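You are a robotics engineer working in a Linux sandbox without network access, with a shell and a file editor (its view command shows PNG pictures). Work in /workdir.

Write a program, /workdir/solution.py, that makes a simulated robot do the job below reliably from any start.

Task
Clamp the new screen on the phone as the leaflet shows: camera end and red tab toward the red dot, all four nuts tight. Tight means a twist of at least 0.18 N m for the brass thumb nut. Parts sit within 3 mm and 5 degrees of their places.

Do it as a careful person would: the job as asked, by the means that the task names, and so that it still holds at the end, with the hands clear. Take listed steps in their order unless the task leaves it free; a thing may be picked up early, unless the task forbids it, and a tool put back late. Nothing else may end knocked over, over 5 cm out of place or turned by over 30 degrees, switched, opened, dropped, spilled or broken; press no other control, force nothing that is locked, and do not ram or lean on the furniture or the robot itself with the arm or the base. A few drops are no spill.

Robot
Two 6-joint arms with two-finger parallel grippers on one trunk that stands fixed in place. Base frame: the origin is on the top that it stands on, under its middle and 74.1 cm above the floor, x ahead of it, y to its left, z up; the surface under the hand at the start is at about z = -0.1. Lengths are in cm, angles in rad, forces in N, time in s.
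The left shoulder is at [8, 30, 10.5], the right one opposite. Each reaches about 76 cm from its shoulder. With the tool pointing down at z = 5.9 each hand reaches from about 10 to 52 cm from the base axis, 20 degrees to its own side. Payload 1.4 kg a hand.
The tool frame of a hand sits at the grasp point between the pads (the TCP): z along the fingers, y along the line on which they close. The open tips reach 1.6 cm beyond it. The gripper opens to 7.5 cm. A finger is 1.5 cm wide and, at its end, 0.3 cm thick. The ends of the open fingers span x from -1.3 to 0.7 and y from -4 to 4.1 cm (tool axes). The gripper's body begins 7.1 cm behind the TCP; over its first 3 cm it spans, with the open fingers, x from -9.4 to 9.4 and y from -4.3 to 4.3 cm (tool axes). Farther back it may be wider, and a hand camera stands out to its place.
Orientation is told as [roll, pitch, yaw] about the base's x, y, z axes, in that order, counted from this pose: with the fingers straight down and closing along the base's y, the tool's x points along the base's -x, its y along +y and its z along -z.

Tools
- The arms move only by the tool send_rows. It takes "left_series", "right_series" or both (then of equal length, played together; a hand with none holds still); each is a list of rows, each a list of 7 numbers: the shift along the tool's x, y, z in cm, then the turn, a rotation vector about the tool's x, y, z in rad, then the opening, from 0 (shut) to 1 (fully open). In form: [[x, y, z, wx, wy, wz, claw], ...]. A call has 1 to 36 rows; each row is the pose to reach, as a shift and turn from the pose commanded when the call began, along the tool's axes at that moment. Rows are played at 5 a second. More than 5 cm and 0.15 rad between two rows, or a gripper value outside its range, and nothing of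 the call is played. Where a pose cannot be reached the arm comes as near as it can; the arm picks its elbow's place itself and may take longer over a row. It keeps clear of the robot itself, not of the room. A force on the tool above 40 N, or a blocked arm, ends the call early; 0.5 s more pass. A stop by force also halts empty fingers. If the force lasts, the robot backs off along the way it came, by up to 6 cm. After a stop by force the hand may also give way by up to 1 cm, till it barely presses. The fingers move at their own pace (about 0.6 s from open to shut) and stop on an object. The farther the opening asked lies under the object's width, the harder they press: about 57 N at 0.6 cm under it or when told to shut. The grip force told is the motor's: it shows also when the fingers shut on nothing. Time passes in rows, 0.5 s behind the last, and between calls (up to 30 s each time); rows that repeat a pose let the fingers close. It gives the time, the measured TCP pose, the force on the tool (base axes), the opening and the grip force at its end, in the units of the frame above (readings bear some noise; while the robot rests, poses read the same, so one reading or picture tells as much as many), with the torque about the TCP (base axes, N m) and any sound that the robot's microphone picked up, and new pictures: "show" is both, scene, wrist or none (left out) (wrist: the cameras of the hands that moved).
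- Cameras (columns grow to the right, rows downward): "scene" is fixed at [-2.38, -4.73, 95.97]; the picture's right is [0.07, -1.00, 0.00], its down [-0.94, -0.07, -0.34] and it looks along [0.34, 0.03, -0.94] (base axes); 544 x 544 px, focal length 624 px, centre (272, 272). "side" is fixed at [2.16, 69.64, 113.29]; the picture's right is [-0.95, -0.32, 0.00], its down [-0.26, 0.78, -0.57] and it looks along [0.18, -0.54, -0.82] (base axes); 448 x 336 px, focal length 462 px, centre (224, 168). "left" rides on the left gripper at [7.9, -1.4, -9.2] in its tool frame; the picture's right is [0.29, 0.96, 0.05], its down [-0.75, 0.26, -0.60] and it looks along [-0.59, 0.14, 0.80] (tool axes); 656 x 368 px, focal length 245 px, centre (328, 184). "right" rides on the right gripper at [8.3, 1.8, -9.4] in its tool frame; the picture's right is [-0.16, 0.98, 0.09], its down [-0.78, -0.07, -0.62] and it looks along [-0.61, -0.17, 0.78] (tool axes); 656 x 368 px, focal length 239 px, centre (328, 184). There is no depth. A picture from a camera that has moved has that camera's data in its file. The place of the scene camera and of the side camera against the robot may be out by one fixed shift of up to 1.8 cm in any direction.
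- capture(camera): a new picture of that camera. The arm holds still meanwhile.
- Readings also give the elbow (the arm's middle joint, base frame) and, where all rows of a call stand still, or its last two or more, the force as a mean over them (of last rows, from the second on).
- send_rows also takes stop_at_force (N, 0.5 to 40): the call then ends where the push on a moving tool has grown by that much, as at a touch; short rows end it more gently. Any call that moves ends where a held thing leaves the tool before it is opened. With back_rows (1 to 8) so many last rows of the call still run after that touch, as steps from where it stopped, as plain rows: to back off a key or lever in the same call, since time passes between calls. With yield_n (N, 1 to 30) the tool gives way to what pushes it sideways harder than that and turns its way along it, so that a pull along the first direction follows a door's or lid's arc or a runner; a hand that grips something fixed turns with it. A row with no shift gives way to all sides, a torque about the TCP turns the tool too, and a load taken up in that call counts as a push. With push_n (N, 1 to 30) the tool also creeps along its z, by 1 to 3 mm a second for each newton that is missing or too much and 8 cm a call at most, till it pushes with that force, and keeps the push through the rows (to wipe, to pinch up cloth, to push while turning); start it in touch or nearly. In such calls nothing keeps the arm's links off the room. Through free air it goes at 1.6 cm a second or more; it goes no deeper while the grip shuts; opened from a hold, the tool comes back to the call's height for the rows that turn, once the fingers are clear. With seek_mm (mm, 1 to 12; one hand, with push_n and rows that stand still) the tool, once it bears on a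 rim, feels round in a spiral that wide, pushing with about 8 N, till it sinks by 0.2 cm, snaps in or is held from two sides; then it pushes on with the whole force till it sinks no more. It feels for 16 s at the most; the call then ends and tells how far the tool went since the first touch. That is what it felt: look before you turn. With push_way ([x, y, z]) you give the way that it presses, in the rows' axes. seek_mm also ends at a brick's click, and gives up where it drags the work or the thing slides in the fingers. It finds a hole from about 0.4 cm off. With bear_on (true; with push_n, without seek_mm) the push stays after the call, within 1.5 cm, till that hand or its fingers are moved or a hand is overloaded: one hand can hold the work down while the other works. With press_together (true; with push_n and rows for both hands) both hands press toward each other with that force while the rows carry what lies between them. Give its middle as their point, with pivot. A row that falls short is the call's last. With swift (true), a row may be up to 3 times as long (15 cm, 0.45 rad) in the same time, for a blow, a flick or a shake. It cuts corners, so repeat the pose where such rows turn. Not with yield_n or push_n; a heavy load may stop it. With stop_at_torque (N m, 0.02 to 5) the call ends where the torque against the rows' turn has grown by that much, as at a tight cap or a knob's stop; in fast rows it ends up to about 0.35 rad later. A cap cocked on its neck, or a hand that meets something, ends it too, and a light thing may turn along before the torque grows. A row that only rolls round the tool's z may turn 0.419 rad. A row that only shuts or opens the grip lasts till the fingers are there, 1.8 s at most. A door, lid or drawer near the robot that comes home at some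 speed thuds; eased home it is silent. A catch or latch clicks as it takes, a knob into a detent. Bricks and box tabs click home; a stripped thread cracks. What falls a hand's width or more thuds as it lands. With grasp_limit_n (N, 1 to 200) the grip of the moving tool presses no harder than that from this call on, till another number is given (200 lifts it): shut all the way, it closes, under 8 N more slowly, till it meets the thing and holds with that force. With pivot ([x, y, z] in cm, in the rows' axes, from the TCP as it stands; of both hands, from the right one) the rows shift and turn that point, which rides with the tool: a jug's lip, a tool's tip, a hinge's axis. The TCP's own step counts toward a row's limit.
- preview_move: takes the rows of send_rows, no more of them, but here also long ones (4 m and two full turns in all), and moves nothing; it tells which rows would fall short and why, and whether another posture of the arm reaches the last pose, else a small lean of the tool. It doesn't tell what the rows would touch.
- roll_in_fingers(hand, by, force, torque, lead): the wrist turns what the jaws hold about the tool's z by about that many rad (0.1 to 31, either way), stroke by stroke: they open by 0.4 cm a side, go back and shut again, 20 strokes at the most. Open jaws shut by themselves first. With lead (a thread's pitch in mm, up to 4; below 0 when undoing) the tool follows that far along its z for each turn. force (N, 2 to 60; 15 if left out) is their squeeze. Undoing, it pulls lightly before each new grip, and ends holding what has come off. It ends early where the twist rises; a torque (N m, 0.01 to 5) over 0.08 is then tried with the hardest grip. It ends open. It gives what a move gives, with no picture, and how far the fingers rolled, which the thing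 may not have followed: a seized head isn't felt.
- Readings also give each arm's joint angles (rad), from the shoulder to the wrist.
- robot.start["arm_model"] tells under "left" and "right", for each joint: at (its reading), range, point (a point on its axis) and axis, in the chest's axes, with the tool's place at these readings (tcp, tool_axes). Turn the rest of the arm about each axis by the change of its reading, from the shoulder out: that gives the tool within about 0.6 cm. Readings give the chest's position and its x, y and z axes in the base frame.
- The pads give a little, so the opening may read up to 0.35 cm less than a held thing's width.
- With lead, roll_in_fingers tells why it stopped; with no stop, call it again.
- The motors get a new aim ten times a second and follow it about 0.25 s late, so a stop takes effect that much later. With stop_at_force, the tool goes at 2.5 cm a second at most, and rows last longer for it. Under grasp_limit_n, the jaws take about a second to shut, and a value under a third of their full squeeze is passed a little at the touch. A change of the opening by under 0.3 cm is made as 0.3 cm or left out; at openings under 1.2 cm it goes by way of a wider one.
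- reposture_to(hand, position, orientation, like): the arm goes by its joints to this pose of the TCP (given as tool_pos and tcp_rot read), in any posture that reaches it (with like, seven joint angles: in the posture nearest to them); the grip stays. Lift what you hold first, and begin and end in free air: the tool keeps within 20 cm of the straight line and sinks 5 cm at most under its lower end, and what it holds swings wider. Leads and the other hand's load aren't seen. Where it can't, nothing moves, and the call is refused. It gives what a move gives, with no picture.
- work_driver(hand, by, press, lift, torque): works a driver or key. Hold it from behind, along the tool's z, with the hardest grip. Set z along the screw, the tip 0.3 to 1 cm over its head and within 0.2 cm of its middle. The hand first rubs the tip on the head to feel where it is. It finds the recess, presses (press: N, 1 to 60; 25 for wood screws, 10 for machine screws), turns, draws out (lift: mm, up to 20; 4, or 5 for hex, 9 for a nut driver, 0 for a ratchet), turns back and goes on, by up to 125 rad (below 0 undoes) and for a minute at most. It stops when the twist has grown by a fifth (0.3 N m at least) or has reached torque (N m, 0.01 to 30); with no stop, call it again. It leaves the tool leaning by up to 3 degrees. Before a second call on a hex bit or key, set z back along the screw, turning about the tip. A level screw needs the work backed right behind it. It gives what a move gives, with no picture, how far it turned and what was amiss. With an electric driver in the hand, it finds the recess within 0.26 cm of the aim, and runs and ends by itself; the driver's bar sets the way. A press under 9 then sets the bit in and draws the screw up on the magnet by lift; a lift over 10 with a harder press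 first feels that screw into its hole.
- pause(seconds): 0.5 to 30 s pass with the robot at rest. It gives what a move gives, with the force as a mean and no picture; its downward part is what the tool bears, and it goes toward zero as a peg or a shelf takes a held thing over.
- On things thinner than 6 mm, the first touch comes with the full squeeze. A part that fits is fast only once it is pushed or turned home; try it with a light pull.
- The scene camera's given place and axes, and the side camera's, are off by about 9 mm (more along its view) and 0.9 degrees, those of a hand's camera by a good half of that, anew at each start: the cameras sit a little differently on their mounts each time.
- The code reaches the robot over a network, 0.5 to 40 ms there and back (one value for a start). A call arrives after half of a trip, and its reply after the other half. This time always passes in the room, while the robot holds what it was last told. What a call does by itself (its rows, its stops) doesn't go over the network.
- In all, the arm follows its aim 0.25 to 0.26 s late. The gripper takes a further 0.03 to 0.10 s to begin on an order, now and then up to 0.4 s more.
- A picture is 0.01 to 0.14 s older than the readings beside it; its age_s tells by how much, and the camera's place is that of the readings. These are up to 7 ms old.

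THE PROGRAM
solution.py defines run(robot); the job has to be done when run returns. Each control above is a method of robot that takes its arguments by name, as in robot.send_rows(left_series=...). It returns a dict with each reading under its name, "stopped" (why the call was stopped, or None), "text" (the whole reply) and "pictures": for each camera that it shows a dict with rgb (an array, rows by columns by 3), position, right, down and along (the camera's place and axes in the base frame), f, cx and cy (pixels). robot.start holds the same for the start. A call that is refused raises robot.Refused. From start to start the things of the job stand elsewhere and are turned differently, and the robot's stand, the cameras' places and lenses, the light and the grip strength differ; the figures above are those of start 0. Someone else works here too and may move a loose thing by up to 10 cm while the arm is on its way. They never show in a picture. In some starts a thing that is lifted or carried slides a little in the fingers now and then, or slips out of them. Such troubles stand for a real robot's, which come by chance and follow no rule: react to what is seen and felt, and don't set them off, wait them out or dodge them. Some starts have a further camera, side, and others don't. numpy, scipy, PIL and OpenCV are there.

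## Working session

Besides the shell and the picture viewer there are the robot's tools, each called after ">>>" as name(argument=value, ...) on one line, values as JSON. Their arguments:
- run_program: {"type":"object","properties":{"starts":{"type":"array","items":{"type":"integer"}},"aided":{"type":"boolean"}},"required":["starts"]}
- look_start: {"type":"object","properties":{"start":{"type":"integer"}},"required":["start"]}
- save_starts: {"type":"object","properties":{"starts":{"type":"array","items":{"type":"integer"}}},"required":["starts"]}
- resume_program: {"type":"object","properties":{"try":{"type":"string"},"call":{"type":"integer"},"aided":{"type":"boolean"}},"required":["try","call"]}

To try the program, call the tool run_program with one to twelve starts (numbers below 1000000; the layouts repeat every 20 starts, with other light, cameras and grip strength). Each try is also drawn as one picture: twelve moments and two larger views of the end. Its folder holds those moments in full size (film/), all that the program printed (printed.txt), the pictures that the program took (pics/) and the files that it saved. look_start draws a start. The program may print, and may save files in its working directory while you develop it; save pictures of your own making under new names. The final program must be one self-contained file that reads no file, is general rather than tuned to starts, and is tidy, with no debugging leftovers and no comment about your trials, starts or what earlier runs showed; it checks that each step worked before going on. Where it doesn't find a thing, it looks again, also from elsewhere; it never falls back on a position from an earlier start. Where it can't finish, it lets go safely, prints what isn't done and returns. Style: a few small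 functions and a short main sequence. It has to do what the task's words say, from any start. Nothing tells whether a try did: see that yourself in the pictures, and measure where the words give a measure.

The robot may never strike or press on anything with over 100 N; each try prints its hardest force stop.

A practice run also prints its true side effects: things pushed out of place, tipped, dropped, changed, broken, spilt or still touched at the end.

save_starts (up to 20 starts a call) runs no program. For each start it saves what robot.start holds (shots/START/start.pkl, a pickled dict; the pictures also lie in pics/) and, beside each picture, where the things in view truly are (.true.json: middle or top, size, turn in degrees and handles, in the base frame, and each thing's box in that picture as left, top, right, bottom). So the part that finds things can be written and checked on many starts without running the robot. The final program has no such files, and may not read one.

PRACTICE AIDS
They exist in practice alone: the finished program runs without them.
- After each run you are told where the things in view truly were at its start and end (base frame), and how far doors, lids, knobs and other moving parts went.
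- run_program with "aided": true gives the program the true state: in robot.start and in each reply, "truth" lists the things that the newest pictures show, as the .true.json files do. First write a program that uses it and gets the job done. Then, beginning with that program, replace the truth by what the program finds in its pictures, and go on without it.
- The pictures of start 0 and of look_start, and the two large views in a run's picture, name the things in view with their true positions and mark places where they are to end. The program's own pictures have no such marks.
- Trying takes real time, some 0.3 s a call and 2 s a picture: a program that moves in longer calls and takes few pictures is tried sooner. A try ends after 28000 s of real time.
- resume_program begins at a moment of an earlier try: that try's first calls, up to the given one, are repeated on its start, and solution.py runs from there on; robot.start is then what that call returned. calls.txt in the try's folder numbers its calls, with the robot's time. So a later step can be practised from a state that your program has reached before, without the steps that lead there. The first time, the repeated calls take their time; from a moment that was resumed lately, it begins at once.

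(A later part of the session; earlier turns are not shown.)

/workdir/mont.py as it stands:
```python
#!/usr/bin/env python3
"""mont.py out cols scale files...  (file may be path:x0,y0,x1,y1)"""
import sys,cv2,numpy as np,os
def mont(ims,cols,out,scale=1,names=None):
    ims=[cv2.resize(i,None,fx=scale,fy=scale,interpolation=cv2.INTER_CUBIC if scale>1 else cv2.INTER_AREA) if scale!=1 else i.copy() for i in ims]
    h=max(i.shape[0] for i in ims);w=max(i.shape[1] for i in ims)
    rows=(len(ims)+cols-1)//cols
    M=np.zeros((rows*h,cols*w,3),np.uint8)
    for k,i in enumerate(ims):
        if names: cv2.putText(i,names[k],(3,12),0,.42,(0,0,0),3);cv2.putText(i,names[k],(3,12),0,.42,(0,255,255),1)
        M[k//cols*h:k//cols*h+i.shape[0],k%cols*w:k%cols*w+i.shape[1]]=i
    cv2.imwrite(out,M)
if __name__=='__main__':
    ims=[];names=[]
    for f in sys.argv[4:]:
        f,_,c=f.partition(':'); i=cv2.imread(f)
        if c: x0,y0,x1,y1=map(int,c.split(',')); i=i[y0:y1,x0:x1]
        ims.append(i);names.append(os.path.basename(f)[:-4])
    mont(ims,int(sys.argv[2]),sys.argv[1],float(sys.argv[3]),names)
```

```bash
cd /workdir && cat src/70_handling.py src/90_run.py
```

```text
# ---------------------------------------------------------------- taking parts and putting them in

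Load = namedtuple("Load", "kind pose origin")           # a held part, its pose in the tool's frame, and where it lay
SHIFTS = [np.array([x, y, 0]) for x, y in ((0, 0), (1, 0), (-1, 0), (0, 1), (0, -1), (1, 1), (-1, -1), (1, -1), (-1, 1))]


def fit_loose(photo, kind, guess, scale, span):
    doubt = [1, 1, 0.4, 0.02, 0.02, 0.35 if kind.ways else 0.001] if kind.small else [1, 1, 1, 0.02, 0.02, 0.1]
    fit = photo.search(kind.solids, guess, scale, doubt, span)
    if not kind.small and fit.share < 0.85:     # glare or a neighbour's edge may have misled the search
        others = [photo.fit(kind.solids, fit.pose @ frame([x, 0, z]), scale, [1, 1, 1, 0.04, 0.04, 0.1])
                  for x in (-1.4, -0.7, 0, 0.7, 1.4) for z in (-0.6, 0, 0.6)]
        fit = max(fit, *others, key=lambda fit: fit.share)
    if not kind.small and fit.share < 0.75:     # it may lean on something
        leaning = [photo.fit(kind.solids, pose, scale, [2, 2, 2, 0.3, 0.3, 0.2], reaches=(30, 20, 14, 10, 8, 5, 3, 2, 2))
                   for pose in (fit.pose, guess, raised(guess, 2))]
        fit = max(fit, *leaning, key=lambda fit: fit.share)
    return fit


def face_of_screen(photo, kind, pose, scale):
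    """Kind and pose of a screen, by the two corners where its tab may be; glare or a hidden corner tells nothing."""
    tab = (SCREEN.solids[1].marks * [0.97, 0.95, 1] + SCREEN.height * UP) * scale
    at = photo.index(photo.pixels(np.array([apply(inv(photo.pose) @ turned, tab) for turned in turns(pose, 2)])))
    red, dark = np.array([photo.tones[RED][at] > 1.2, photo.rgb[at][..., 0] < 100]) & (photo.covered[at] == 0)
    if red.any():
        return SCREEN, turns(pose, 2)[red.sum(1).argmax()]
    return SCREEN_ON_FACE if dark[0].all() else kind, pose


def see_part(room, arm, kind, guess, span):
    """The pose of a loose part, up to span from the guess."""
    photo, scale, fits = arm.look(), room.survey.scale, {}
    if not kind.ways and fit_loose(photo, kind, guess, scale, span).share < kind.match:
        score, pose = room.sight(photo, kind, guess[:2, 3], 2 * span)[0]
        guess = frame((pose - guess)[:3, 3]) @ guess if score > kind.sure else guess
    for state in states(kind) if kind.small else [kind]:
        start = guess if state is kind or not state.ways else sweep(photo, state, guess[:3, 3], 3, scale)[0][1]
        fits[state] = fit_loose(photo, state, start, scale, span)
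    state = max(fits, key=lambda state: fits[state].share * fits[state].count ** 2)
    pose = levelled(fits[state].pose) if kind.small else fits[state].pose
    room.sightings[kind].pop(0)
    room.measured = {}
    trace("  see", kind.name, fits[state].share, fits[state].count, [round(float(f.share), 2) for f in fits.values()], difference(guess, fits[state].pose) * MM, near(kind, guess))  #DEV
    if fits[state].share < state.match:
        raise Trouble(f"the {kind.name} is not where it was")
    if kind in states(SCREEN):
        state, pose = face_of_screen(photo, kind, pose, scale)
    room.measured[state] = pose
    room.sightings[state].insert(0, (1, pose))
    if state is not kind or kind is SCREEN and abs(heading(inv(guess) @ pose)) > 2:
        raise Trouble(f"the {states(kind)[0].name} lies another way round")
    return pose


def see_load(room, arm, photo):
    """Measure how the part sits in the fingers, and mask it in the picture."""
    kind, scale = arm.load.kind, room.survey.scale
    doubt = [0.1, 0.1, 0.002, 0.005, 0.005, 0.001] if kind.small else [0.4, 0.3, 0.3, 0.04, 0.04, 0.1]
    fit = photo.fit(kind.solids, arm.pose() @ arm.load.pose, scale, doubt, reaches=(5, 3, 2, 2))
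    if not kind.small and fit.share < 0.6:
        fit = fit_loose(photo, kind, arm.pose() @ arm.load.pose, scale, 1.5)
    trace("  held", fit.share, fit.count, difference(arm.pose() @ arm.load.pose, fit.pose) * MM, arm.width / scale, near(kind, fit.pose))  #DEV
    if abs(arm.width - kind.width * scale) > 0.4 or not kind.small and fit.share < 0.4:
        raise Trouble(f"the {kind.name} is not held well")
    arm.load = arm.load._replace(pose=inv(arm.pose()) @ fit.pose)
    photo.cover(fit.pose, [solid.vertices() * scale for solid in kind.bulk])


def touch_bench(room, hold, kind, pose):
    """A small part's distance does not show well, so feel for the bench beside it. Tell the part's pose."""
    arm, scale = hold.arm, room.survey.scale
    ray = pose[:3, 3] + kind.height * scale * UP - (arm.pose() @ arm.mount)[:3, 3]
    arm.creep(raised(pose @ hold.grip, 1 - kind.tips * scale))
    arm.lower(raised(pose @ hold.grip, -1.2 - kind.tips * scale))
    trace("  bench", arm.tip_height() - pose[2, 3], arm.tip_height() - room.survey.bench)  #DEV
    if abs(arm.tip_height() - pose[2, 3]) < 0.9:      # or else a finger stands on something other than the part does
        pose = frame(ray * (arm.tip_height() - pose[2, 3]) / ray[2]) @ pose
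    doubt = [0.3, 0.3, 0.001] if hold.lean < 0.3 else [0.03, 0.3, 0.3]
    return levelled(arm.look().fit(kind.solids, pose, scale, doubt + [0.001] * 3, reaches=(5, 3, 2, 2)).pose)


def draw_off(room, arm, kind, pose):
    """With the fingertips on top of it, slide a flat part away from what leaves no room for a finger beside it."""
    rim = apply(pose, kind.bulk[0].marks * room.survey.scale) - 9 * UP
    way = max((turned[:3, 0] for turned in turns(levelled(pose), 8)),
              key=lambda way: np.minimum(room.gaps(rim + 3 * way, [pose]), 3).sum())
    tool = frame(pose[:3, 3] + way - apply(arm.pose(), 1.6 * UP)) @ arm.pose()
    trace("DRAW", way, near(kind, pose))  #DEV
    arm.move(raised(arm.pose(), 2), pace=1)
    arm.grip(2, 50, 4)
    arm.settle(raised(tool, 2.5))
    arm.lower(raised(tool, -3))
    arm.move(frame(3.5 * way - 0.8 * UP) @ arm.pose(), pace=0.5)
    arm.move(raised(arm.pose(), 4), pace=1)


def grasp(room, arm, kind, pose, grip):
    """Shut the fingers on a part, feeling lower if they pass over the thin screen. Tell its pose in the tool's frame."""
    slides = kind.flat and tilt(pose) < 0.2 and apart(pose, room.survey.base) > 7.5
    for lower in (0, 0.33, 0.66, 1) if kind in states(SCREEN) else (0,):
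        arm.settle(raised(pose @ grip, -lower))
        trace("  down", lower, difference(arm.pose(), pose @ grip) * MM)  #DEV
        if slides and (arm.pose() - pose @ grip)[2, 3] > 0.7:
            break
        arm.check_free()
        arm.grip(0, kind.force, 6)
        if abs(arm.width - kind.width * room.survey.scale) < 0.5:
            held = inv(arm.pose()) @ raised(pose, -lower)
            held[1, 3] = 0
            return held
        arm.grip(opening(room, kind), rows=4)
    if slides:
        draw_off(room, arm, kind, pose)
    raise Trouble(f"the fingers get no hold of the {kind.name}")


def pick(room, kind, move):
    arm, grip, width = move.hold.arm, move.hold.grip, opening(room, kind)
    top, arm.claw = (kind.height - kind.tips) * room.survey.scale / np.cos(move.hold.lean), width / 7.5
    travel(room, arm, backed(move.start @ grip, top + (3.6 if kind.flat else 3)))
    pose = see_part(room, arm, kind, move.start, 2.5)
    if room.strain(arm, pose @ grip, width) > room.strain(arm, move.start @ grip, width) + 8:
        raise Trouble(f"the {kind.name} needs another grip")
    arm.creep(backed(pose @ grip, top + 1 + max(move.hold.lean, 0)))
    pose = see_part(room, arm, kind, pose, 0.6)
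    if kind.small:
        pose = touch_bench(room, move.hold, kind, pose)
        arm.creep(raised(pose @ grip, 0.15))
    elif kind is SCREEN and apart(pose, room.survey.base) < 2.5:     # leave the phone under it alone
        grip = raised(grip, 0.15)
    held = grasp(room, arm, kind, pose, grip)
    arm.load, room.measured = Load(kind, held, room.sightings[kind].pop(0)[1]), {}
    if kind.flat and pose[2, 3] > room.survey.bench + 1 and tilt(pose) < 0.06 and room.space_round(pose) > 0:
        room.sightings[RAIL].append((1, raised(levelled(pose), -RAIL.height)))
        trace("RAIL", pose[:3, 3])  #DEV


def lift(room, arm):
    arm.move(raised(arm.pose(), 1), backed(raised(arm.pose(), 1), 2.2), pace=1)
    see_load(room, arm, arm.look())


def let_go(arm):
    """Open the fingers a little and draw them up. Tell where the part was."""
    tool, load, arm.load = arm.pose(), arm.load, None
    arm.grip(arm.width + (1.6 if load.kind is NUT else 1), rows=3)
    arm.move(raised(arm.pose(), 4), pace=1)
    return tool @ load.pose


def lay_down(room, arm, pose):
    kind, tool = arm.load.kind, pose @ inv(arm.load.pose)
    travel(room, arm, raised(tool, 1.8))
    arm.lower(raised(tool, -1))
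    trace("  laid", (arm.pose() - tool)[2, 3])  #DEV
    pose = let_go(arm)
    if kind.righted and tilt(pose) > 1:
        middle = apply(pose, kind.height / 2 * UP)
        kind, pose = kind.righted, frame([*middle[:2], room.survey.bench], heading(pose) * UP)
    room.sightings[kind].insert(0, (1, levelled(pose)))


def put_aside(room, arm, elsewhere=False):
    """Lay the load back where it lay, or on a bare spot if that was on or close beside another thing."""
    kind, held, spot = arm.load
    if elsewhere or room.space_round(spot) < 5 * kind.small:
        spots = sorted(bare_spots(room, kind, spot), key=lambda other: apart(other, spot)) + [spot]
        spot = cheapest((best_turn(room, kind, Hold(arm, 0, 0, inv(held)), other) for other in spots), 2)[1]
    lay_down(room, arm, spot)


def turn_over(room, hold):
    """Pass the upturned screen to the other hand, which takes it from its front and lays it down."""
    giver, taker, (kind, held, origin), scale = hold.arm, room.other[hold.arm], hold.arm.load, room.survey.scale
    travel(room, giver, tool_at([28, 0, 22], -np.sign(giver.points[0, 1]) * np.pi / 2, 1.45 + hold.lean / 2))
    pose = max(turns(giver.pose() @ held @ frame(kind.height * UP, [np.pi, 0, 0]), 2), key=lambda pose: pose[2, 0])
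    grip, taker.claw = backed(tool_at([0 if hold.shift else -3, 0, 0.35], 0, -0.2), 1), 1
    taker.move(taker.swung(0, 30, 22), backed(pose @ grip, 5))
    for distance in (4, 2):
        taker.creep(backed(pose @ grip, distance))
        photo = taker.look()
        pose = fit_loose(photo, kind, pose, scale, distance / 3).pose
        trace("  OVER", pose[:3, 3], face_of_screen(photo, kind, pose, scale)[0].name, near(SCREEN, pose))  #DEV
    kind, turned = face_of_screen(photo, kind, pose, scale)
    giver.load, taker.load = None, Load(kind, grasp(room, taker, kind, pose, grip) @ inv(pose) @ turned, origin)
    giver.grip(7.5, rows=3)
    giver.move(backed(giver.pose(), 5), giver.swung(0, 30, 22), giver.berth)
    put_aside(room, taker, elsewhere=True)


def aim_at_seat(room, arm, seat):
    """The pose of the tool that brings its load to the entry above a seat, which is a pose in the base's frame."""
    photo, kind = arm.look(), arm.load.kind
    see_load(room, arm, photo)
    place = (room.survey.base if kind is PLATE else see_base(room, arm, photo)) @ seat      # the plate hides the base
    if not kind.ways:
        place = place @ frame(turn=heading(inv(place) @ arm.pose() @ arm.load.pose) * UP)
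    trace("  off", difference(place, arm.pose() @ arm.load.pose) * MM)  #DEV
    return place @ frame(kind.entry * room.survey.scale * UP) @ inv(arm.load.pose)


def shake_down(arm):
    """Loose a sleeve that has caught where its stud's thread ends, and sway it until the fingers close on nothing."""
    tool, width = arm.pose(), arm.width
    for turn in (0, 0.4, -0.4, 0.2, -0.2, 0):
        arm.grip(width + 0.8, rows=3)
        arm.grip(0.9, rows=4)
        trace("  SHAKE", arm.width, width)  #DEV
        if arm.width < width - 0.15:
            break
        arm.grip(width + 0.8, rows=3)
        for aside in (0.7, -0.7, 0):
            arm.creep(tool @ frame(turn=turn * UP) @ frame([0, aside, 0]))


def sink(room, arm, entry, seat):
    """Lower the load from the entry. Tell whether it went in."""
    kind = arm.load.kind
    depth = kind.entry * room.survey.scale - kind.release
    target = raised(entry, -depth)
    target[:2, 3] = arm.pose()[:2, 3]
    gap = arm.lower(target)
    trace("  sink", gap, depth)  #DEV
    if kind is SLEEVE and 0.25 < gap < depth - 0.8:
        shake_down(arm)
    if kind in (PHONE, SCREEN):         # one end may have stayed on a guide
        place = aim_at_seat(room, arm, seat) @ arm.load.pose
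        lie = inv(place) @ arm.pose() @ arm.load.pose
        trace("  LIE", kind.name, lie[2, 3], 6 * tilt(lie))  #DEV
        return lie[2, 3] + 6 * tilt(lie) < -0.3 * kind.entry
    return gap < max(0.6, depth - 0.8)


def put_in(room, arm, move):
    kind, seat = arm.load.kind, inv(room.survey.base) @ move.end
    seat[:3, 3] = np.multiply(move.seat, room.survey.scale)
    if kind.ways:
        seat = frame(seat[:3, 3], np.round(heading(seat) / np.pi) * np.pi * UP)
    if kind is SCREEN and norm(difference(room.survey.base @ seat, arm.load.origin) * [0.5, 0.5, 1, 6, 6, 3]) < 0.35:
        return let_go(arm)              # it has slipped right into its seat, and the phone might come up with it
    lift(room, arm)
    hover = raised(room.survey.base @ seat, kind.entry * room.survey.scale + (2.4 if kind is PLATE else 1.6)) @ inv(arm.load.pose)
    travel(room, arm, hover)
    unsure, room.unsure = room.unsure, move if kind.small else None
    for shift in SHIFTS[:{PLATE: 9, NUT: 1}.get(kind, 4)]:
        arm.poise(aim_at_seat(room, arm, seat), 0.7)
        entry = aim_at_seat(room, arm, seat) @ frame(0.17 * shift)
        arm.trim(entry, arm.load.pose[:3, 3], not kind.ways)
        arm.dip((arm.pose() - entry)[2, 3] + 0.35)
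        trace("  DIP", difference(entry @ arm.load.pose, arm.pose() @ arm.load.pose) * MM)  #DEV
        if start_thread(room, arm, move.seat) if kind is NUT else sink(room, arm, entry, seat):
            return let_go(arm)
        arm.move(raised(arm.pose(), 1), hover, pace=1)
    room.unsure = unsure
    raise Trouble(f"the {kind.name} does not go in")


def is_seated(room, arm, kind, seat, released):
    """Look whether a part lies in its seat; if it still lies where it was released, it counts as loose again."""
    photo, scale = arm.look(), room.survey.scale
    place = see_base(room, arm, photo) @ frame(np.multiply(seat, scale))
    doubt = [0.3, 0.3, 0.2, 0.05, 0.05, 0.05] if kind.ways else [0.05, 0.05, 0.3, 0.01, 0.01, 0.001]
    fit = max(photo.fit(kind.seated, place, scale, doubt), photo.fit(kind.solids, released, scale, doubt),
              key=lambda fit: fit.share if kind is SLEEVE else fit.count)
    trace("SEATED", kind.name, fit.share, fit.count, difference(place, fit.pose)[:3] * 10, tilt(fit.pose), near(kind, place))  #DEV
    off = max(abs((fit.pose - place)[2, 3] - 0.05), apart(place, fit.pose), 6 * tilt(fit.pose))
    shows, fits = fit.share > (0.52 if kind is SLEEVE else 0.35), off < (1.2 if kind.small else 0.3)
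    if shows and not fits:
        room.sightings[kind].insert(0, (1, levelled(fit.pose)))
    room.placed = [other for other in room.placed if other != (kind, seat)] + [(kind, seat)] * bool(shows and fits)
    room.unsure = None if shows and fits else room.unsure
    return shows and fits


def has_arrived(room, kind, move):
    """After trouble at a stud, look from another side whether the part has got there all the same."""
    arm, place = move.hold.arm, room.seat_pose(move.seat)
    arm.claw = opening(room, NUT) / 7.5
    travel(room, arm, tool_at([*place[:2, 3], room.survey.base[2, 3] + 9], arm.bearing(place) + next(room.twists)))
    return is_seated(room, arm, kind, move.seat, raised(place, (2.7 if kind is SLEEVE else kind.release) * room.survey.scale))


def bring(room, kind):
    """Take a part one move toward its seat. Tell whether it has arrived."""
    if room.unsure and has_arrived(room, kind, room.unsure):
        return True
    kind, pose = find(room, kind)
    room.mistaken.append(pose)
    move = plan(room, kind, pose)
    arm = move.hold.arm
    if kind is PLATE and move.seat:     # it will go on unseen, so survey the base from that very pose first
        for height in (6, 3):
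            travel(room, arm, raised(move.end @ move.hold.grip, height))
            see_base(room, arm, arm.look())
    room.awkward.append(move.start @ move.hold.grip)
    pick(room, kind, move)
    room.awkward[-1], room.mistaken = move.end @ move.hold.grip, []
    if move.seat:
        released = put_in(room, arm, move)
        room.placed += [] if kind.small else [(kind, move.seat)]
        if not is_seated(room, arm, kind, move.seat, released):
            raise Trouble(f"the {kind.name} does not lie in its seat")
    elif kind is SCREEN_ON_FACE:
        lift(room, arm)
        turn_over(room, move.hold)
    else:
        lift(room, arm)
        lay_down(room, arm, move.end)
    room.awkward.pop()
    return bool(move.seat)


# ---------------------------------------------------------------- the job

def clear_hands(room):
    """Put down what is held and take both hands out of the way."""
    if any(arm.adrift for arm in room.arms):
        for arm in room.arms:
            arm.rest()
    for arm in room.arms:
        if arm.load and not arm.claw and arm.width > 0.8:
            put_aside(room, arm)
        arm.load = None
        if not arm.claw:
            arm.grip(arm.width + 1.6, rows=3)
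    park(room, *room.arms)
    return True


def persist(room, step, *arguments, tries=14):
    """Repeat a step until it tells that it is complete, clearing up after each trouble."""
    trouble = None
    for _ in range(tries):
        try:
            if trouble:
                print(f"Trying again, as {trouble}.")
                clear_hands(room)
            trouble = None
            trace("=====", step.__name__, *[getattr(a, "name", a) for a in arguments])  #DEV
            if step(room, *arguments):
                return
        except (Trouble, ValueError, room.robot.Refused) as error:
            trouble = error
            trace("TROUBLE", error, "" if isinstance(error, Trouble) else __import__("traceback").format_exc())  #DEV
    raise Trouble(trouble or "no way was found")


def run(robot):
    robot = Spy(robot)  #DEV
    room = Room(robot)
    steps = [("finding the base", get_bearings)]
    steps += [(f"placing the {kind.name}" + ("s" if kind.small else ""), bring, kind) for kind in PARTS for _ in kind.seats]
    steps += [("tightening the nuts", screw_down, seat) for seat in 2 * NUT.seats]
    if TR.get("skip"): steps = steps[:-8]  #DEV
    try:
        while steps:
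            persist(room, *steps[0][1:])
            steps.pop(0)
        print("The screen is clamped; the nuts are tight at", *(f"{twist:.2f}" for twist in room.tightness.values()), "N m.")
    except Trouble as trouble:
        print(f"Giving up, as {trouble}. Not done: {', '.join(dict.fromkeys(step[0] for step in steps))}.")
    try:
        persist(room, clear_hands, tries=3)
    except Trouble as trouble:
        print(f"Not done: clearing the hands, as {trouble}.")
```

View /workdir/runs/046_start125/film.png

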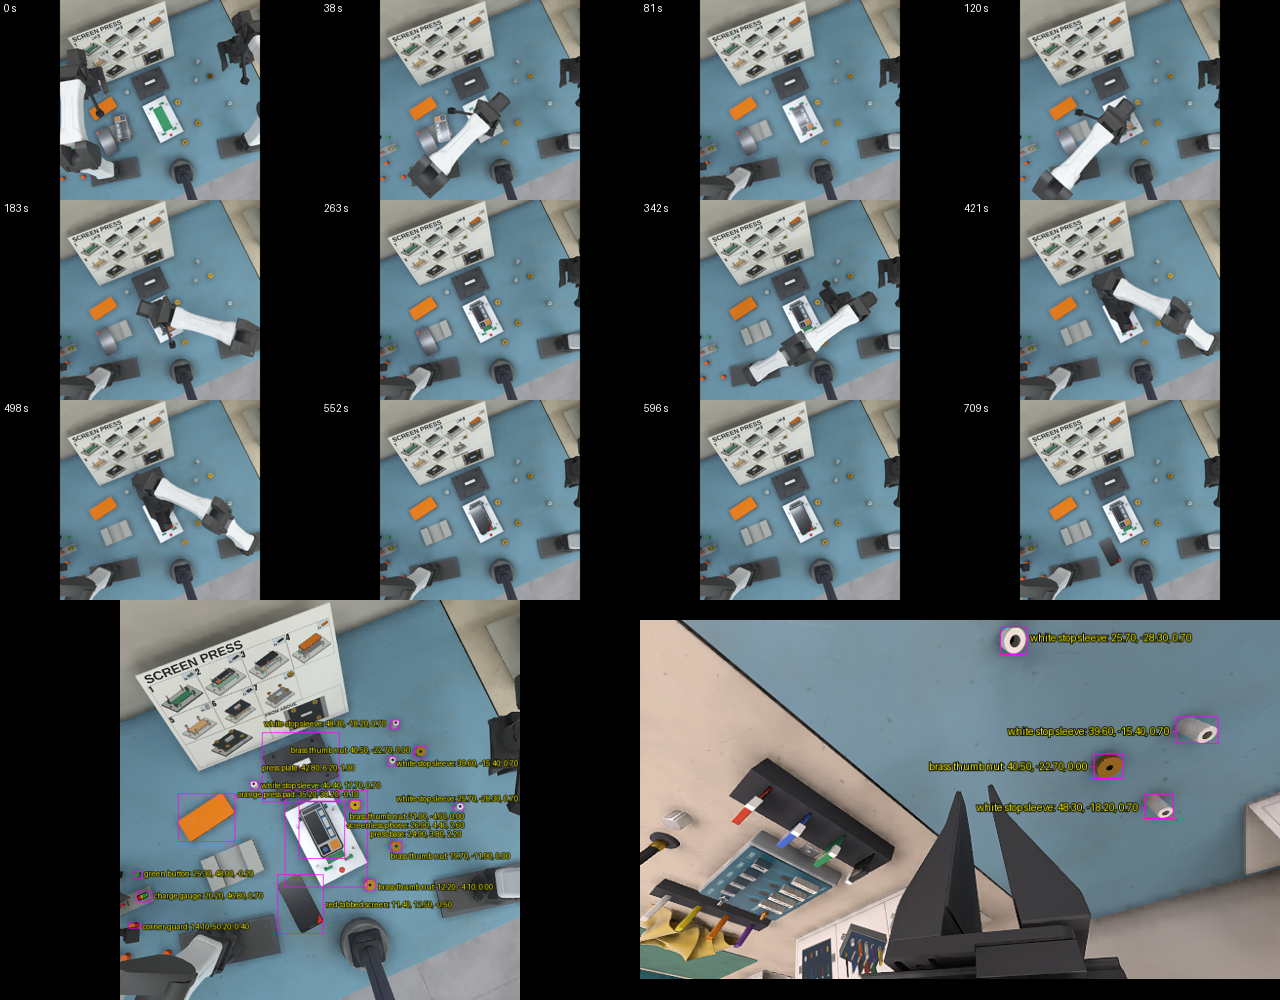

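```bash
cd /workdir && ls runs/046_start125/pics | grep png | tr '\n' ' '; echo; head -c 6000 runs/046_start125/calls.txt; cat src/25_parts.py
```

```text
000_left.png 000_right.png 000_scene.png 000_side.png 004_scene.png 005_scene.png 006_scene.png 007_right.png 009_right.png 012_right.png 015_right.png 016_left.png 020_left.png 022_left.png 025_left.png 026_scene.png 029_left.png 031_left.png 036_left.png 039_left.png 042_left.png 053_left.png 056_left.png 057_scene.png 060_scene.png 062_right.png 063_scene.png 067_left.png 069_left.png 072_scene.png 074_right.png 077_scene.png 081_left.png 083_left.png 089_left.png 091_left.png 093_left.png 106_left.png 109_left.png 112_scene.png 114_right.png 116_right.png 123_right.png 125_right.png 129_right.png 137_right.png 140_right.png 143_right.png 155_right.png 157_right.png 160_right.png 173_right.png 177_right.png 179_scene.png 182_left.png 185_left.png 191_left.png 193_left.png 197_left.png 204_left.png 207_left.png 210_scene.png 211_scene.png 213_right.png 215_right.png 217_scene.png 218_scene.png 220_right.png 221_scene.png 224_left.png 225_scene.png 228_right.png 229_scene.png 232_left.png 259_scene.png 261_left.png 263_left.png 267_left.png 277_scene.png 280_right.png 282_right.png 289_right.png 291_right.png 293_right.png 306_right.png 308_right.png 310_right.png 325_right.png 327_right.png 330_right.png 336_right.png 338_right.png 340_right.png 353_right.png 365_scene.png 367_right.png 369_right.png 371_scene.png 373_right.png 375_right.png 381_right.png 383_right.png 386_right.png 393_right.png 395_right.png 397_right.png 409_right.png 411_right.png 413_right.png 418_right.png 420_right.png 423_right.png 429_right.png 442_scene.png 444_right.png 446_right.png 452_right.png 454_right.png 456_right.png 465_scene.png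 466_scene.png 468_right.png 470_scene.png 471_scene.png 473_right.png 475_right.png 485_scene.png 486_scene.png 489_left.png 491_left.png 495_left.png 497_left.png 499_left.png 509_left.png 511_left.png 513_left.png 525_left.png 527_left.png 529_left.png 541_left.png 544_left.png 546_left.png 558_left.png 561_scene.png 
1 3.6 s send_rows
2 5.8 s send_rows
3 5.8 s capture
4 6.2 s capture
5 6.9 s capture
6 7.0 s capture
7 11.3 s send_rows
8 11.4 s capture
9 14.7 s send_rows
10 14.7 s capture
11 19.8 s send_rows
12 19.8 s capture
13 19.9 s capture
14 24.5 s send_rows
15 29.4 s send_rows
16 29.4 s capture
17 32.9 s send_rows
18 32.9 s capture
19 38.0 s send_rows
20 38.0 s capture
21 38.1 s capture
22 44.9 s send_rows
23 44.9 s capture
24 46.7 s send_rows
25 46.7 s capture
26 48.3 s send_rows
27 50.0 s send_rows
28 51.8 s send_rows
29 51.8 s capture
30 58.2 s send_rows
31 58.2 s capture
32 59.6 s send_rows
33 60.7 s send_rows
34 60.7 s capture
35 61.7 s send_rows
36 63.4 s send_rows
37 64.3 s send_rows
38 65.3 s send_rows
39 66.2 s send_rows
40 67.1 s send_rows
41 68.0 s send_rows
42 69.0 s send_rows
43 69.0 s capture
44 70.2 s send_rows
45 71.7 s send_rows
46 71.7 s capture
47 71.8 s capture
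48 80.6 s send_rows
49 80.6 s capture
50 84.6 s send_rows
51 84.6 s capture
52 84.8 s capture
53 88.6 s send_rows
54 92.6 s send_rows
55 92.6 s capture
56 95.9 s send_rows
57 95.9 s capture
58 100.8 s send_rows
59 100.8 s capture
60 106.1 s send_rows
61 106.1 s capture
62 110.5 s send_rows
63 110.5 s capture
64 119.5 s send_rows
65 121.9 s send_rows
66 121.9 s capture
67 124.1 s send_rows
68 124.1 s capture
69 125.6 s send_rows
70 126.6 s send_rows
71 128.3 s send_rows
72 129.8 s send_rows
73 129.8 s capture
74 131.8 s send_rows
75 131.8 s capture
76 133.2 s send_rows
77 133.2 s capture
78 134.2 s send_rows
79 135.1 s send_rows
80 136.0 s send_rows
81 136.9 s send_rows
82 137.9 s send_rows
83 138.8 s send_rows
84 139.7 s send_rows
85 140.6 s send_rows
86 141.9 s send_rows
87 143.1 s send_rows
88 143.1 s capture
89 144.3 s send_rows
90 145.8 s send_rows
91 145.8 s capture
92 153.8 s send_rows
93 153.8 s capture
94 159.2 s send_rows
95 159.2 s capture
96 161.6 s send_rows
97 161.6 s capture
98 163.2 s send_rows
99 164.1 s send_rows
100 165.0 s send_rows
101 166.7 s send_rows
102 168.4 s send_rows
103 168.5 s capture
104 170.4 s send_rows
105 170.4 s capture
106 171.8 s send_rows
107 173.2 s send_rows
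108 173.2 s capture
109 174.2 s send_rows
110 175.1 s send_rows
111 176.8 s send_rows
112 178.0 s send_rows
113 178.9 s send_rows
114 179.9 s send_rows
115 180.8 s send_rows
116 180.8 s capture
117 182.7 s send_rows
118 182.7 s capture
119 184.2 s send_rows
120 185.6 s send_rows
121 185.6 s capture
122 186.8 s send_rows
123 187.7 s send_rows
124 188.7 s send_rows
125 189.6 s send_rows
126 190.5 s send_rows
127 191.4 s send_rows
128 192.3 s send_rows
129 193.3 s send_rows
130 194.4 s send_rows
131 195.5 s send_rows
132 195.5 s capture
133 197.3 s send_rows
134 197.3 s capture
135 199.3 s send_rows
136 200.5 s send_rows
137 200.5 s capture
138 201.5 s send_rows
139 202.4 s send_rows
140 203.3 s send_rows
141 204.2 s send_rows
142 205.2 s send_rows
143 206.1 s send_rows
144 207.6 s send_rows
145 208.7 s send_rows
146 209.9 s send_rows
147 210.8 s send_rows
148 211.7 s send_rows
149 211.7 s capture
150 213.2 s send_rows
151 214.7 s send_rows
152 214.7 s capture
153 218.9 s send_rows
154 218.9 s capture
155 228.1 s send_rows
156 230.2 s send_rows
157 230.2 s capture
158 232.6 s send_rows
159 232.6 s capture
160 234.8 s send_rows
161 235.9 s send_rows
162 237.2 s send_rows
163 239.0 s send_rows
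164 240.5 s send_rows
165 240.5 s capture
166 242.7 s send_rows
167 242.7 s capture
168 244.3 s send_rows
169 245.4 s send_rows
170 245.5 s capture
171 246.5 s send_rows
172 247.4 s send_rows
173 248.4 s send_rows
174 250.1 s send_rows
175 251.0 s send_rows
176 251.9 s send_rows
177 252.0 s capture
178 253.4 s send_rows
179 254.9 s send_rows
180 254.9 s capture
181 262.9 s send_rows
182 262.9 s capture
183 263.9 s capture
184 267.7 s send_rows
185 267.7 s capture
186 271.0 s send_rows
187 271.0 s capture
188 275.2 s send_rows
189 275.2 s capture
190 276.1 s capture
191 279.9 s send_rows
192 279.9 s capture
193 280.2 s capture
194 284.0 s send_rows
195 288.0 s send_rows
196 288.0 s capture
197 288.3 s capture
198 293.5 s send_rows
199 297.5 s send_rows
200 297.5 s capture
201 297.7 s capture
202 302.7 s send_rows
203 307.7 s send_rows
204 307.7 s capture
205 307.9 s preview_move
206 307.9 s preview_move
207 307.9 s preview_move
208 307.9 s preview_move
209 308.0 s preview_move
210 308.0 s preview_move
211 308.0 s preview_move
212 308.1 s preview_move
213 308.1 s preview_move
214 308.1 s preview_move
215 308.1 s preview_move
216 308.1 s preview_move
217 308.1 s preview_move
218 308.2 s preview_move
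219 308.2 s preview_move
220 308.2 s preview_move
221 308.2 s preview_move
222 308.2 s preview_move
223 308.2 s preview_move
224 308.3 s preview_move
225 308.3 s preview_move
226 308.3 s preview_move
227 308.3 s preview_move
228 308.3 s preview_move
229 308.3 s preview_move
230 313.3 s send_rows
231 313.3 s capture
232 319.7 s send_rows
233 319.8 s capture
234 321.5 s send_rows
235 321.5 s capture
236 322.9 s send_rows
237 324.7 s send_rows
238 326.4 s send_rows
239 326.4 s capture
240 333.2 s send_rows
241 334.3 s send_rows
242 335.5 s send_rows
243 336.6 s send_rows
244 337.7 s send_rows
245 338.8 s send_rows
246 340.0 s send_rows
247 341.5 s send_rows
248 341.5 s capture
249 350.6 s send_rows
250 353.7 s send_rows
251 353.7 s capture
252 356.3 s send_rows
253 356.3 s capture
254 357.9 s send_rows
255 358.8 s send_rows
256 359.7 s send_rows
257 361.5 s send_rows
258 363.2 s send_rows
259 363.2 s capture
260 366.4 s send_rows
261 366.4 s capture
262 367.8 s send_rows
263 367.8 s capture
264 368.8 s send_rows
265 369.7 s send_rows
266 370.6 s send_rows
267 371.5 s send_rows
268 372.4 s send_rows
269 373.4 s send_rows
270 375.1 s send_rows
271 376.2 s send_rows
272 377.4 s send_rows
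273 378.5 s send_rows
274 379.6 s send_rows
275 379.6 s capture
276 380.8 s send_rows
277 380.8 s capture
278 382.0 s send_rows
279 382.0 s capture
280 383.0 s send_rows
281 383.9 s send_rows
282 384.9 s send_rows
283 385.8 s send_rows
284 386.7 s send_rows
285 387.6 s se# ---------------------------------------------------------------- the things, at scale 1
# A thing's origin is the middle of its underside; that of the base lies on top of its slab.
# The red dot, the phone's camera and the red tab all lie toward -x.

class Kind:
    """What a thing looks like and how it is handled.

    bulk, solids, seated: the room that it takes, the shapes whose edges show, and those that show in its seat.
    ways: in how many turns it fits its seat, or 0 if it is round.
    marks, sure, level: how many solids a sighting goes by, the score that it needs, and its height above the bench.
    match: the share of its edges that a close view has to show.
    grip: the width that the fingers close on, the height of their tips, and their force.
    entry, release: how high above its seat it meets the guides or studs, and where it is let go.
    righted: for a part that has fallen over, what it becomes when it is tipped toward its -x or, if flat, turned over.
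    """

    def __init__(self, name, bulk, solids, ways, sure, level=0, seats=((0, 0, 0),), grip=(0, 0, 0),
                 entry=0, release=0, righted=None, marks=3, match=0.42, seated=None):
        self.name, self.bulk, self.solids, self.ways, self.sure, self.level = name, bulk, solids, ways, sure, level
        self.seats, (self.width, self.tips, self.force), self.entry, self.release = seats, grip, entry, release
        self.height, self.small = max(solid.high for solid in bulk), bulk[0].ring.max() < 2
        self.righted, self.match, self.seated, self.flat = righted, match, seated or solids, self.width > 5
        self.signs = [solid.probes() for solid in solids[:marks] if solid.tone is not None]
        self.yaws = np.arange(0, 2 * np.pi / ways, np.pi / 36) if ways else [0]


SLAB = 1.45
STUDS = [(a * 5.029, b * 4.623) for a, b in ((1, 1), (-1, -1), (-1, 1), (1, -1))]

BASE = Kind("base", [box(0, 0, 9.5, 6, -SLAB, 0), box(0, 0, 6.9, 3.6, 0, 2.7)],
            [box(0, 0, 9.5, 5.983, 0, 0, PALE), box(0, 0, 5.822, 2.2, 0, 0.6, GREEN), disc(-8.345, 0, 0.678, 0.04, 0.04, RED)]
            + [box(a * 6.591, b * 2.616, 0.293, 0.994, 0, 2.116, GREEN) for a, b in CORNERS]
            + [box(a * 6.146, b * 3.317, 0.152, 0.293, 0, 2.116, GREEN) for a, b in CORNERS]
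            + [disc(x, y, 0.288, 0, 4.29, ANY) for x, y in STUDS],
            ways=1, sure=0.6, level=SLAB)
STUD = Kind("stud", [disc(0, 0, 0.4, 0, 4.3)], [], ways=0, sure=1, seats=[(x, y, 0) for x, y in STUDS])
RAIL = Kind("rail", [box(0, 0, 4.5, 2.4, 0, 1.5)], [], ways=2, sure=1)      # some flat parts are laid out on one
PHONE = Kind("phone", [box(0, 0, 6.2, 2.95, 0, 0.7, radius=0.8)],
             [box(0.803, 0.824, 3.645, 1.525, 0.7, 0.7, DARK), box(-4.442, 1.232, 1, 1, 0.7, 0.7, DARK, radius=0.3),
              box(-4.442, -1.236, 1, 1, 0.7, 0.7, WARM), box(0, 0, 6.03, 2.786, 0.7, 0.7, DARK, radius=0.58),
              box(0, 0, 5.745, 2.54, 0.7, 0.7, PALE, radius=0.41)],
             ways=1, sure=0.66, level=0.75, seats=[(0, 0, 0.6)], grip=(5.9, 0.1, 20), entry=1.52, release=-0.1)
SCREEN = Kind("screen", [box(0, 0, 6.2, 2.94, 0, 0.25, radius=0.76)],
              [box(0, 0, 6.2, 2.94, 0, 0.25, GLOSSY, radius=0.76),
               Solid([[-5.987, -2.751], [-4.165, -2.751], [-5.987, -1.285]], 0.25, 0.25, RED)],
              ways=1, sure=0.66, level=0.75, seats=[(0, 0, 1.3)], grip=(5.9, -0.15, 10), entry=0.82, release=-0.1)
PAD = Kind("pad", [box(0, 0, 6.15, 2.89, 0, 1.1, radius=0.6)], [box(0, 0, 6.15, 2.89, 0.12, 0.98, WARM, PALE, radius=0.6)],
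           ways=2, sure=0.72, level=0.5, seats=[(0, 0, 1.55)], grip=(5.7, 0.25, 5), entry=0.57, release=0.25)
SLEEVE = Kind("sleeve", [disc(0, 0, 0.75, 0, 2.6)], [disc(0, 0, 0.75, 0.14, 2.6, PALE, PALE), disc(0, 0, 0.33, 2.6, 2.6, DARK)],
              ways=0, sure=0.82, match=0.62, seats=STUD.seats, grip=(1.4, 1.2, 25), entry=4.29, release=1.7,
              seated=[disc(0, 0, 0.75, 0.14, 2.6, ANY, ANY), disc(0, 0, 0.288, 2.6, 4.29)])
PLATE = Kind("plate", [box(0, 0, 7.5, 5.8, 0, 0.96), box(0, 0, 2.58, 0.69, 0.96, 3.1)],
             [box(0, 0, 7.5, 5.8, 0, 0.96, ANY, ANY), box(0, 0, 2.58, 0.69, 0.96, 3.1), box(0, 0, 2.58, 0.69, 3.1, 3.1, PALE)]
             + [disc(x, y, 0.38, 0.96, 0.96, ANY) for x, y in STUDS],
             ways=2, sure=0.8, seats=[(0, 0, 2.6)], grip=(1.4, 1.3, 50), entry=1.69)
NUT = Kind("nut", [disc(0, 0, 1.2, 0, 1.3)], [disc(0, 0, 1.18, 0.53, 1.3, WARM, ANY), disc(0, 0, 0.295, 1.3, 1.3, DARK)],
           ways=0, sure=0.78, match=0.55, seats=[(x, y, 3.56) for x, y in STUDS], grip=(2.35, 0.1, 25), entry=0.73, release=0.5)
PARTS = (PHONE, SCREEN, PAD, SLEEVE, PLATE, NUT)

SCREEN_ON_FACE = Kind("upturned screen", SCREEN.bulk, SCREEN.solids[:1],
                      ways=2, sure=0.78, level=0.3, match=0.72, grip=(5.9, -0.15, 10), righted=SCREEN)
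SLEEVE_ON_SIDE = Kind("lying sleeve", [box(0, 0, 1.3, 0.75, 0, 1.5)],
                      [Roller(0, 0.75, 0.75, 1.3, SHADED, ANY)] + [Roller(x, 0.75, 0.33, 0.001, DARK) for x in (-1.3, 1.3)],
                      ways=2, sure=0.88, marks=1, match=0.48, grip=(1.4, 0.1, 25), righted=SLEEVE)
NUT_ON_RIM = Kind("nut on its rim", [box(0, 0, 0.65, 1.2, 0, 2.36)],
                  [Roller(0.265, 1.18, 1.18, 0.385, WARM, ANY), Roller(-0.385, 1.18, 0.62, 0.265, WARM)],
                  ways=1, sure=0.7, match=0.48, grip=(2.35, 0.4, 25), righted=NUT)
NUT_ON_HEAD = Kind("upturned nut", NUT.bulk, [disc(0, 0, 1.18, 0, 0.77, WARM, ANY), disc(0, 0, 0.295, 1.3, 1.3, DARK),
                                              disc(0, 0, 0.62, 0.77, 1.3, ANY)],
                   ways=0, sure=0.78, marks=2, match=0.48, grip=(2.35, 0.05, 25), righted=NUT_ON_RIM)
FALLEN = {SCREEN: [SCREEN_ON_FACE], SLEEVE: [SLEEVE_ON_SIDE], NUT: [NUT_ON_RIM, NUT_ON_HEAD]}


def states(kind):
    """All the ways in which such a part may lie, the upright one first."""
    return states(kind.righted) if kind.righted else [kind, *FALLEN.get(kind, [])]


# The leaflet is a card that leans back, away from the robot; it shows by its foot and its sides.
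LEAFLET = Kind("leaflet", [box(0, 7.5 * t, 22, 9.7 - 7.5 * t, 26 * t, 26 * t + 5.2) for t in np.arange(0, 1, 0.2)], [], ways=1, sure=0.6)
LEAFLET.signs = [np.array([[x, -9.3, 0, 0, -0.5, 0, PALE] for x in range(-18, 19, 2)]
                          + [[a * 20.2, 15 * t - 9.3, 26 * t, a * 1.2, 0, 0, PALE] for a in (-1, 1) for t in np.arange(0.05, 0.5, 0.08)])]
LEAFLET.yaws = np.arange(-2.6, -0.5, 0.03)
```

```bash
cd /workdir && P=runs/046_start125/pics; ./mont.py v/m.png 3 0.8 $P/056_left.png $P/057_scene.png $P/060_scene.png $P/062_right.png $P/063_scene.png $P/067_left.png $P/069_left.png $P/074_right.png $P/081_left.png $P/083_left.png $P/089_left.png $P/091_left.png
```

```text
(no output)
```

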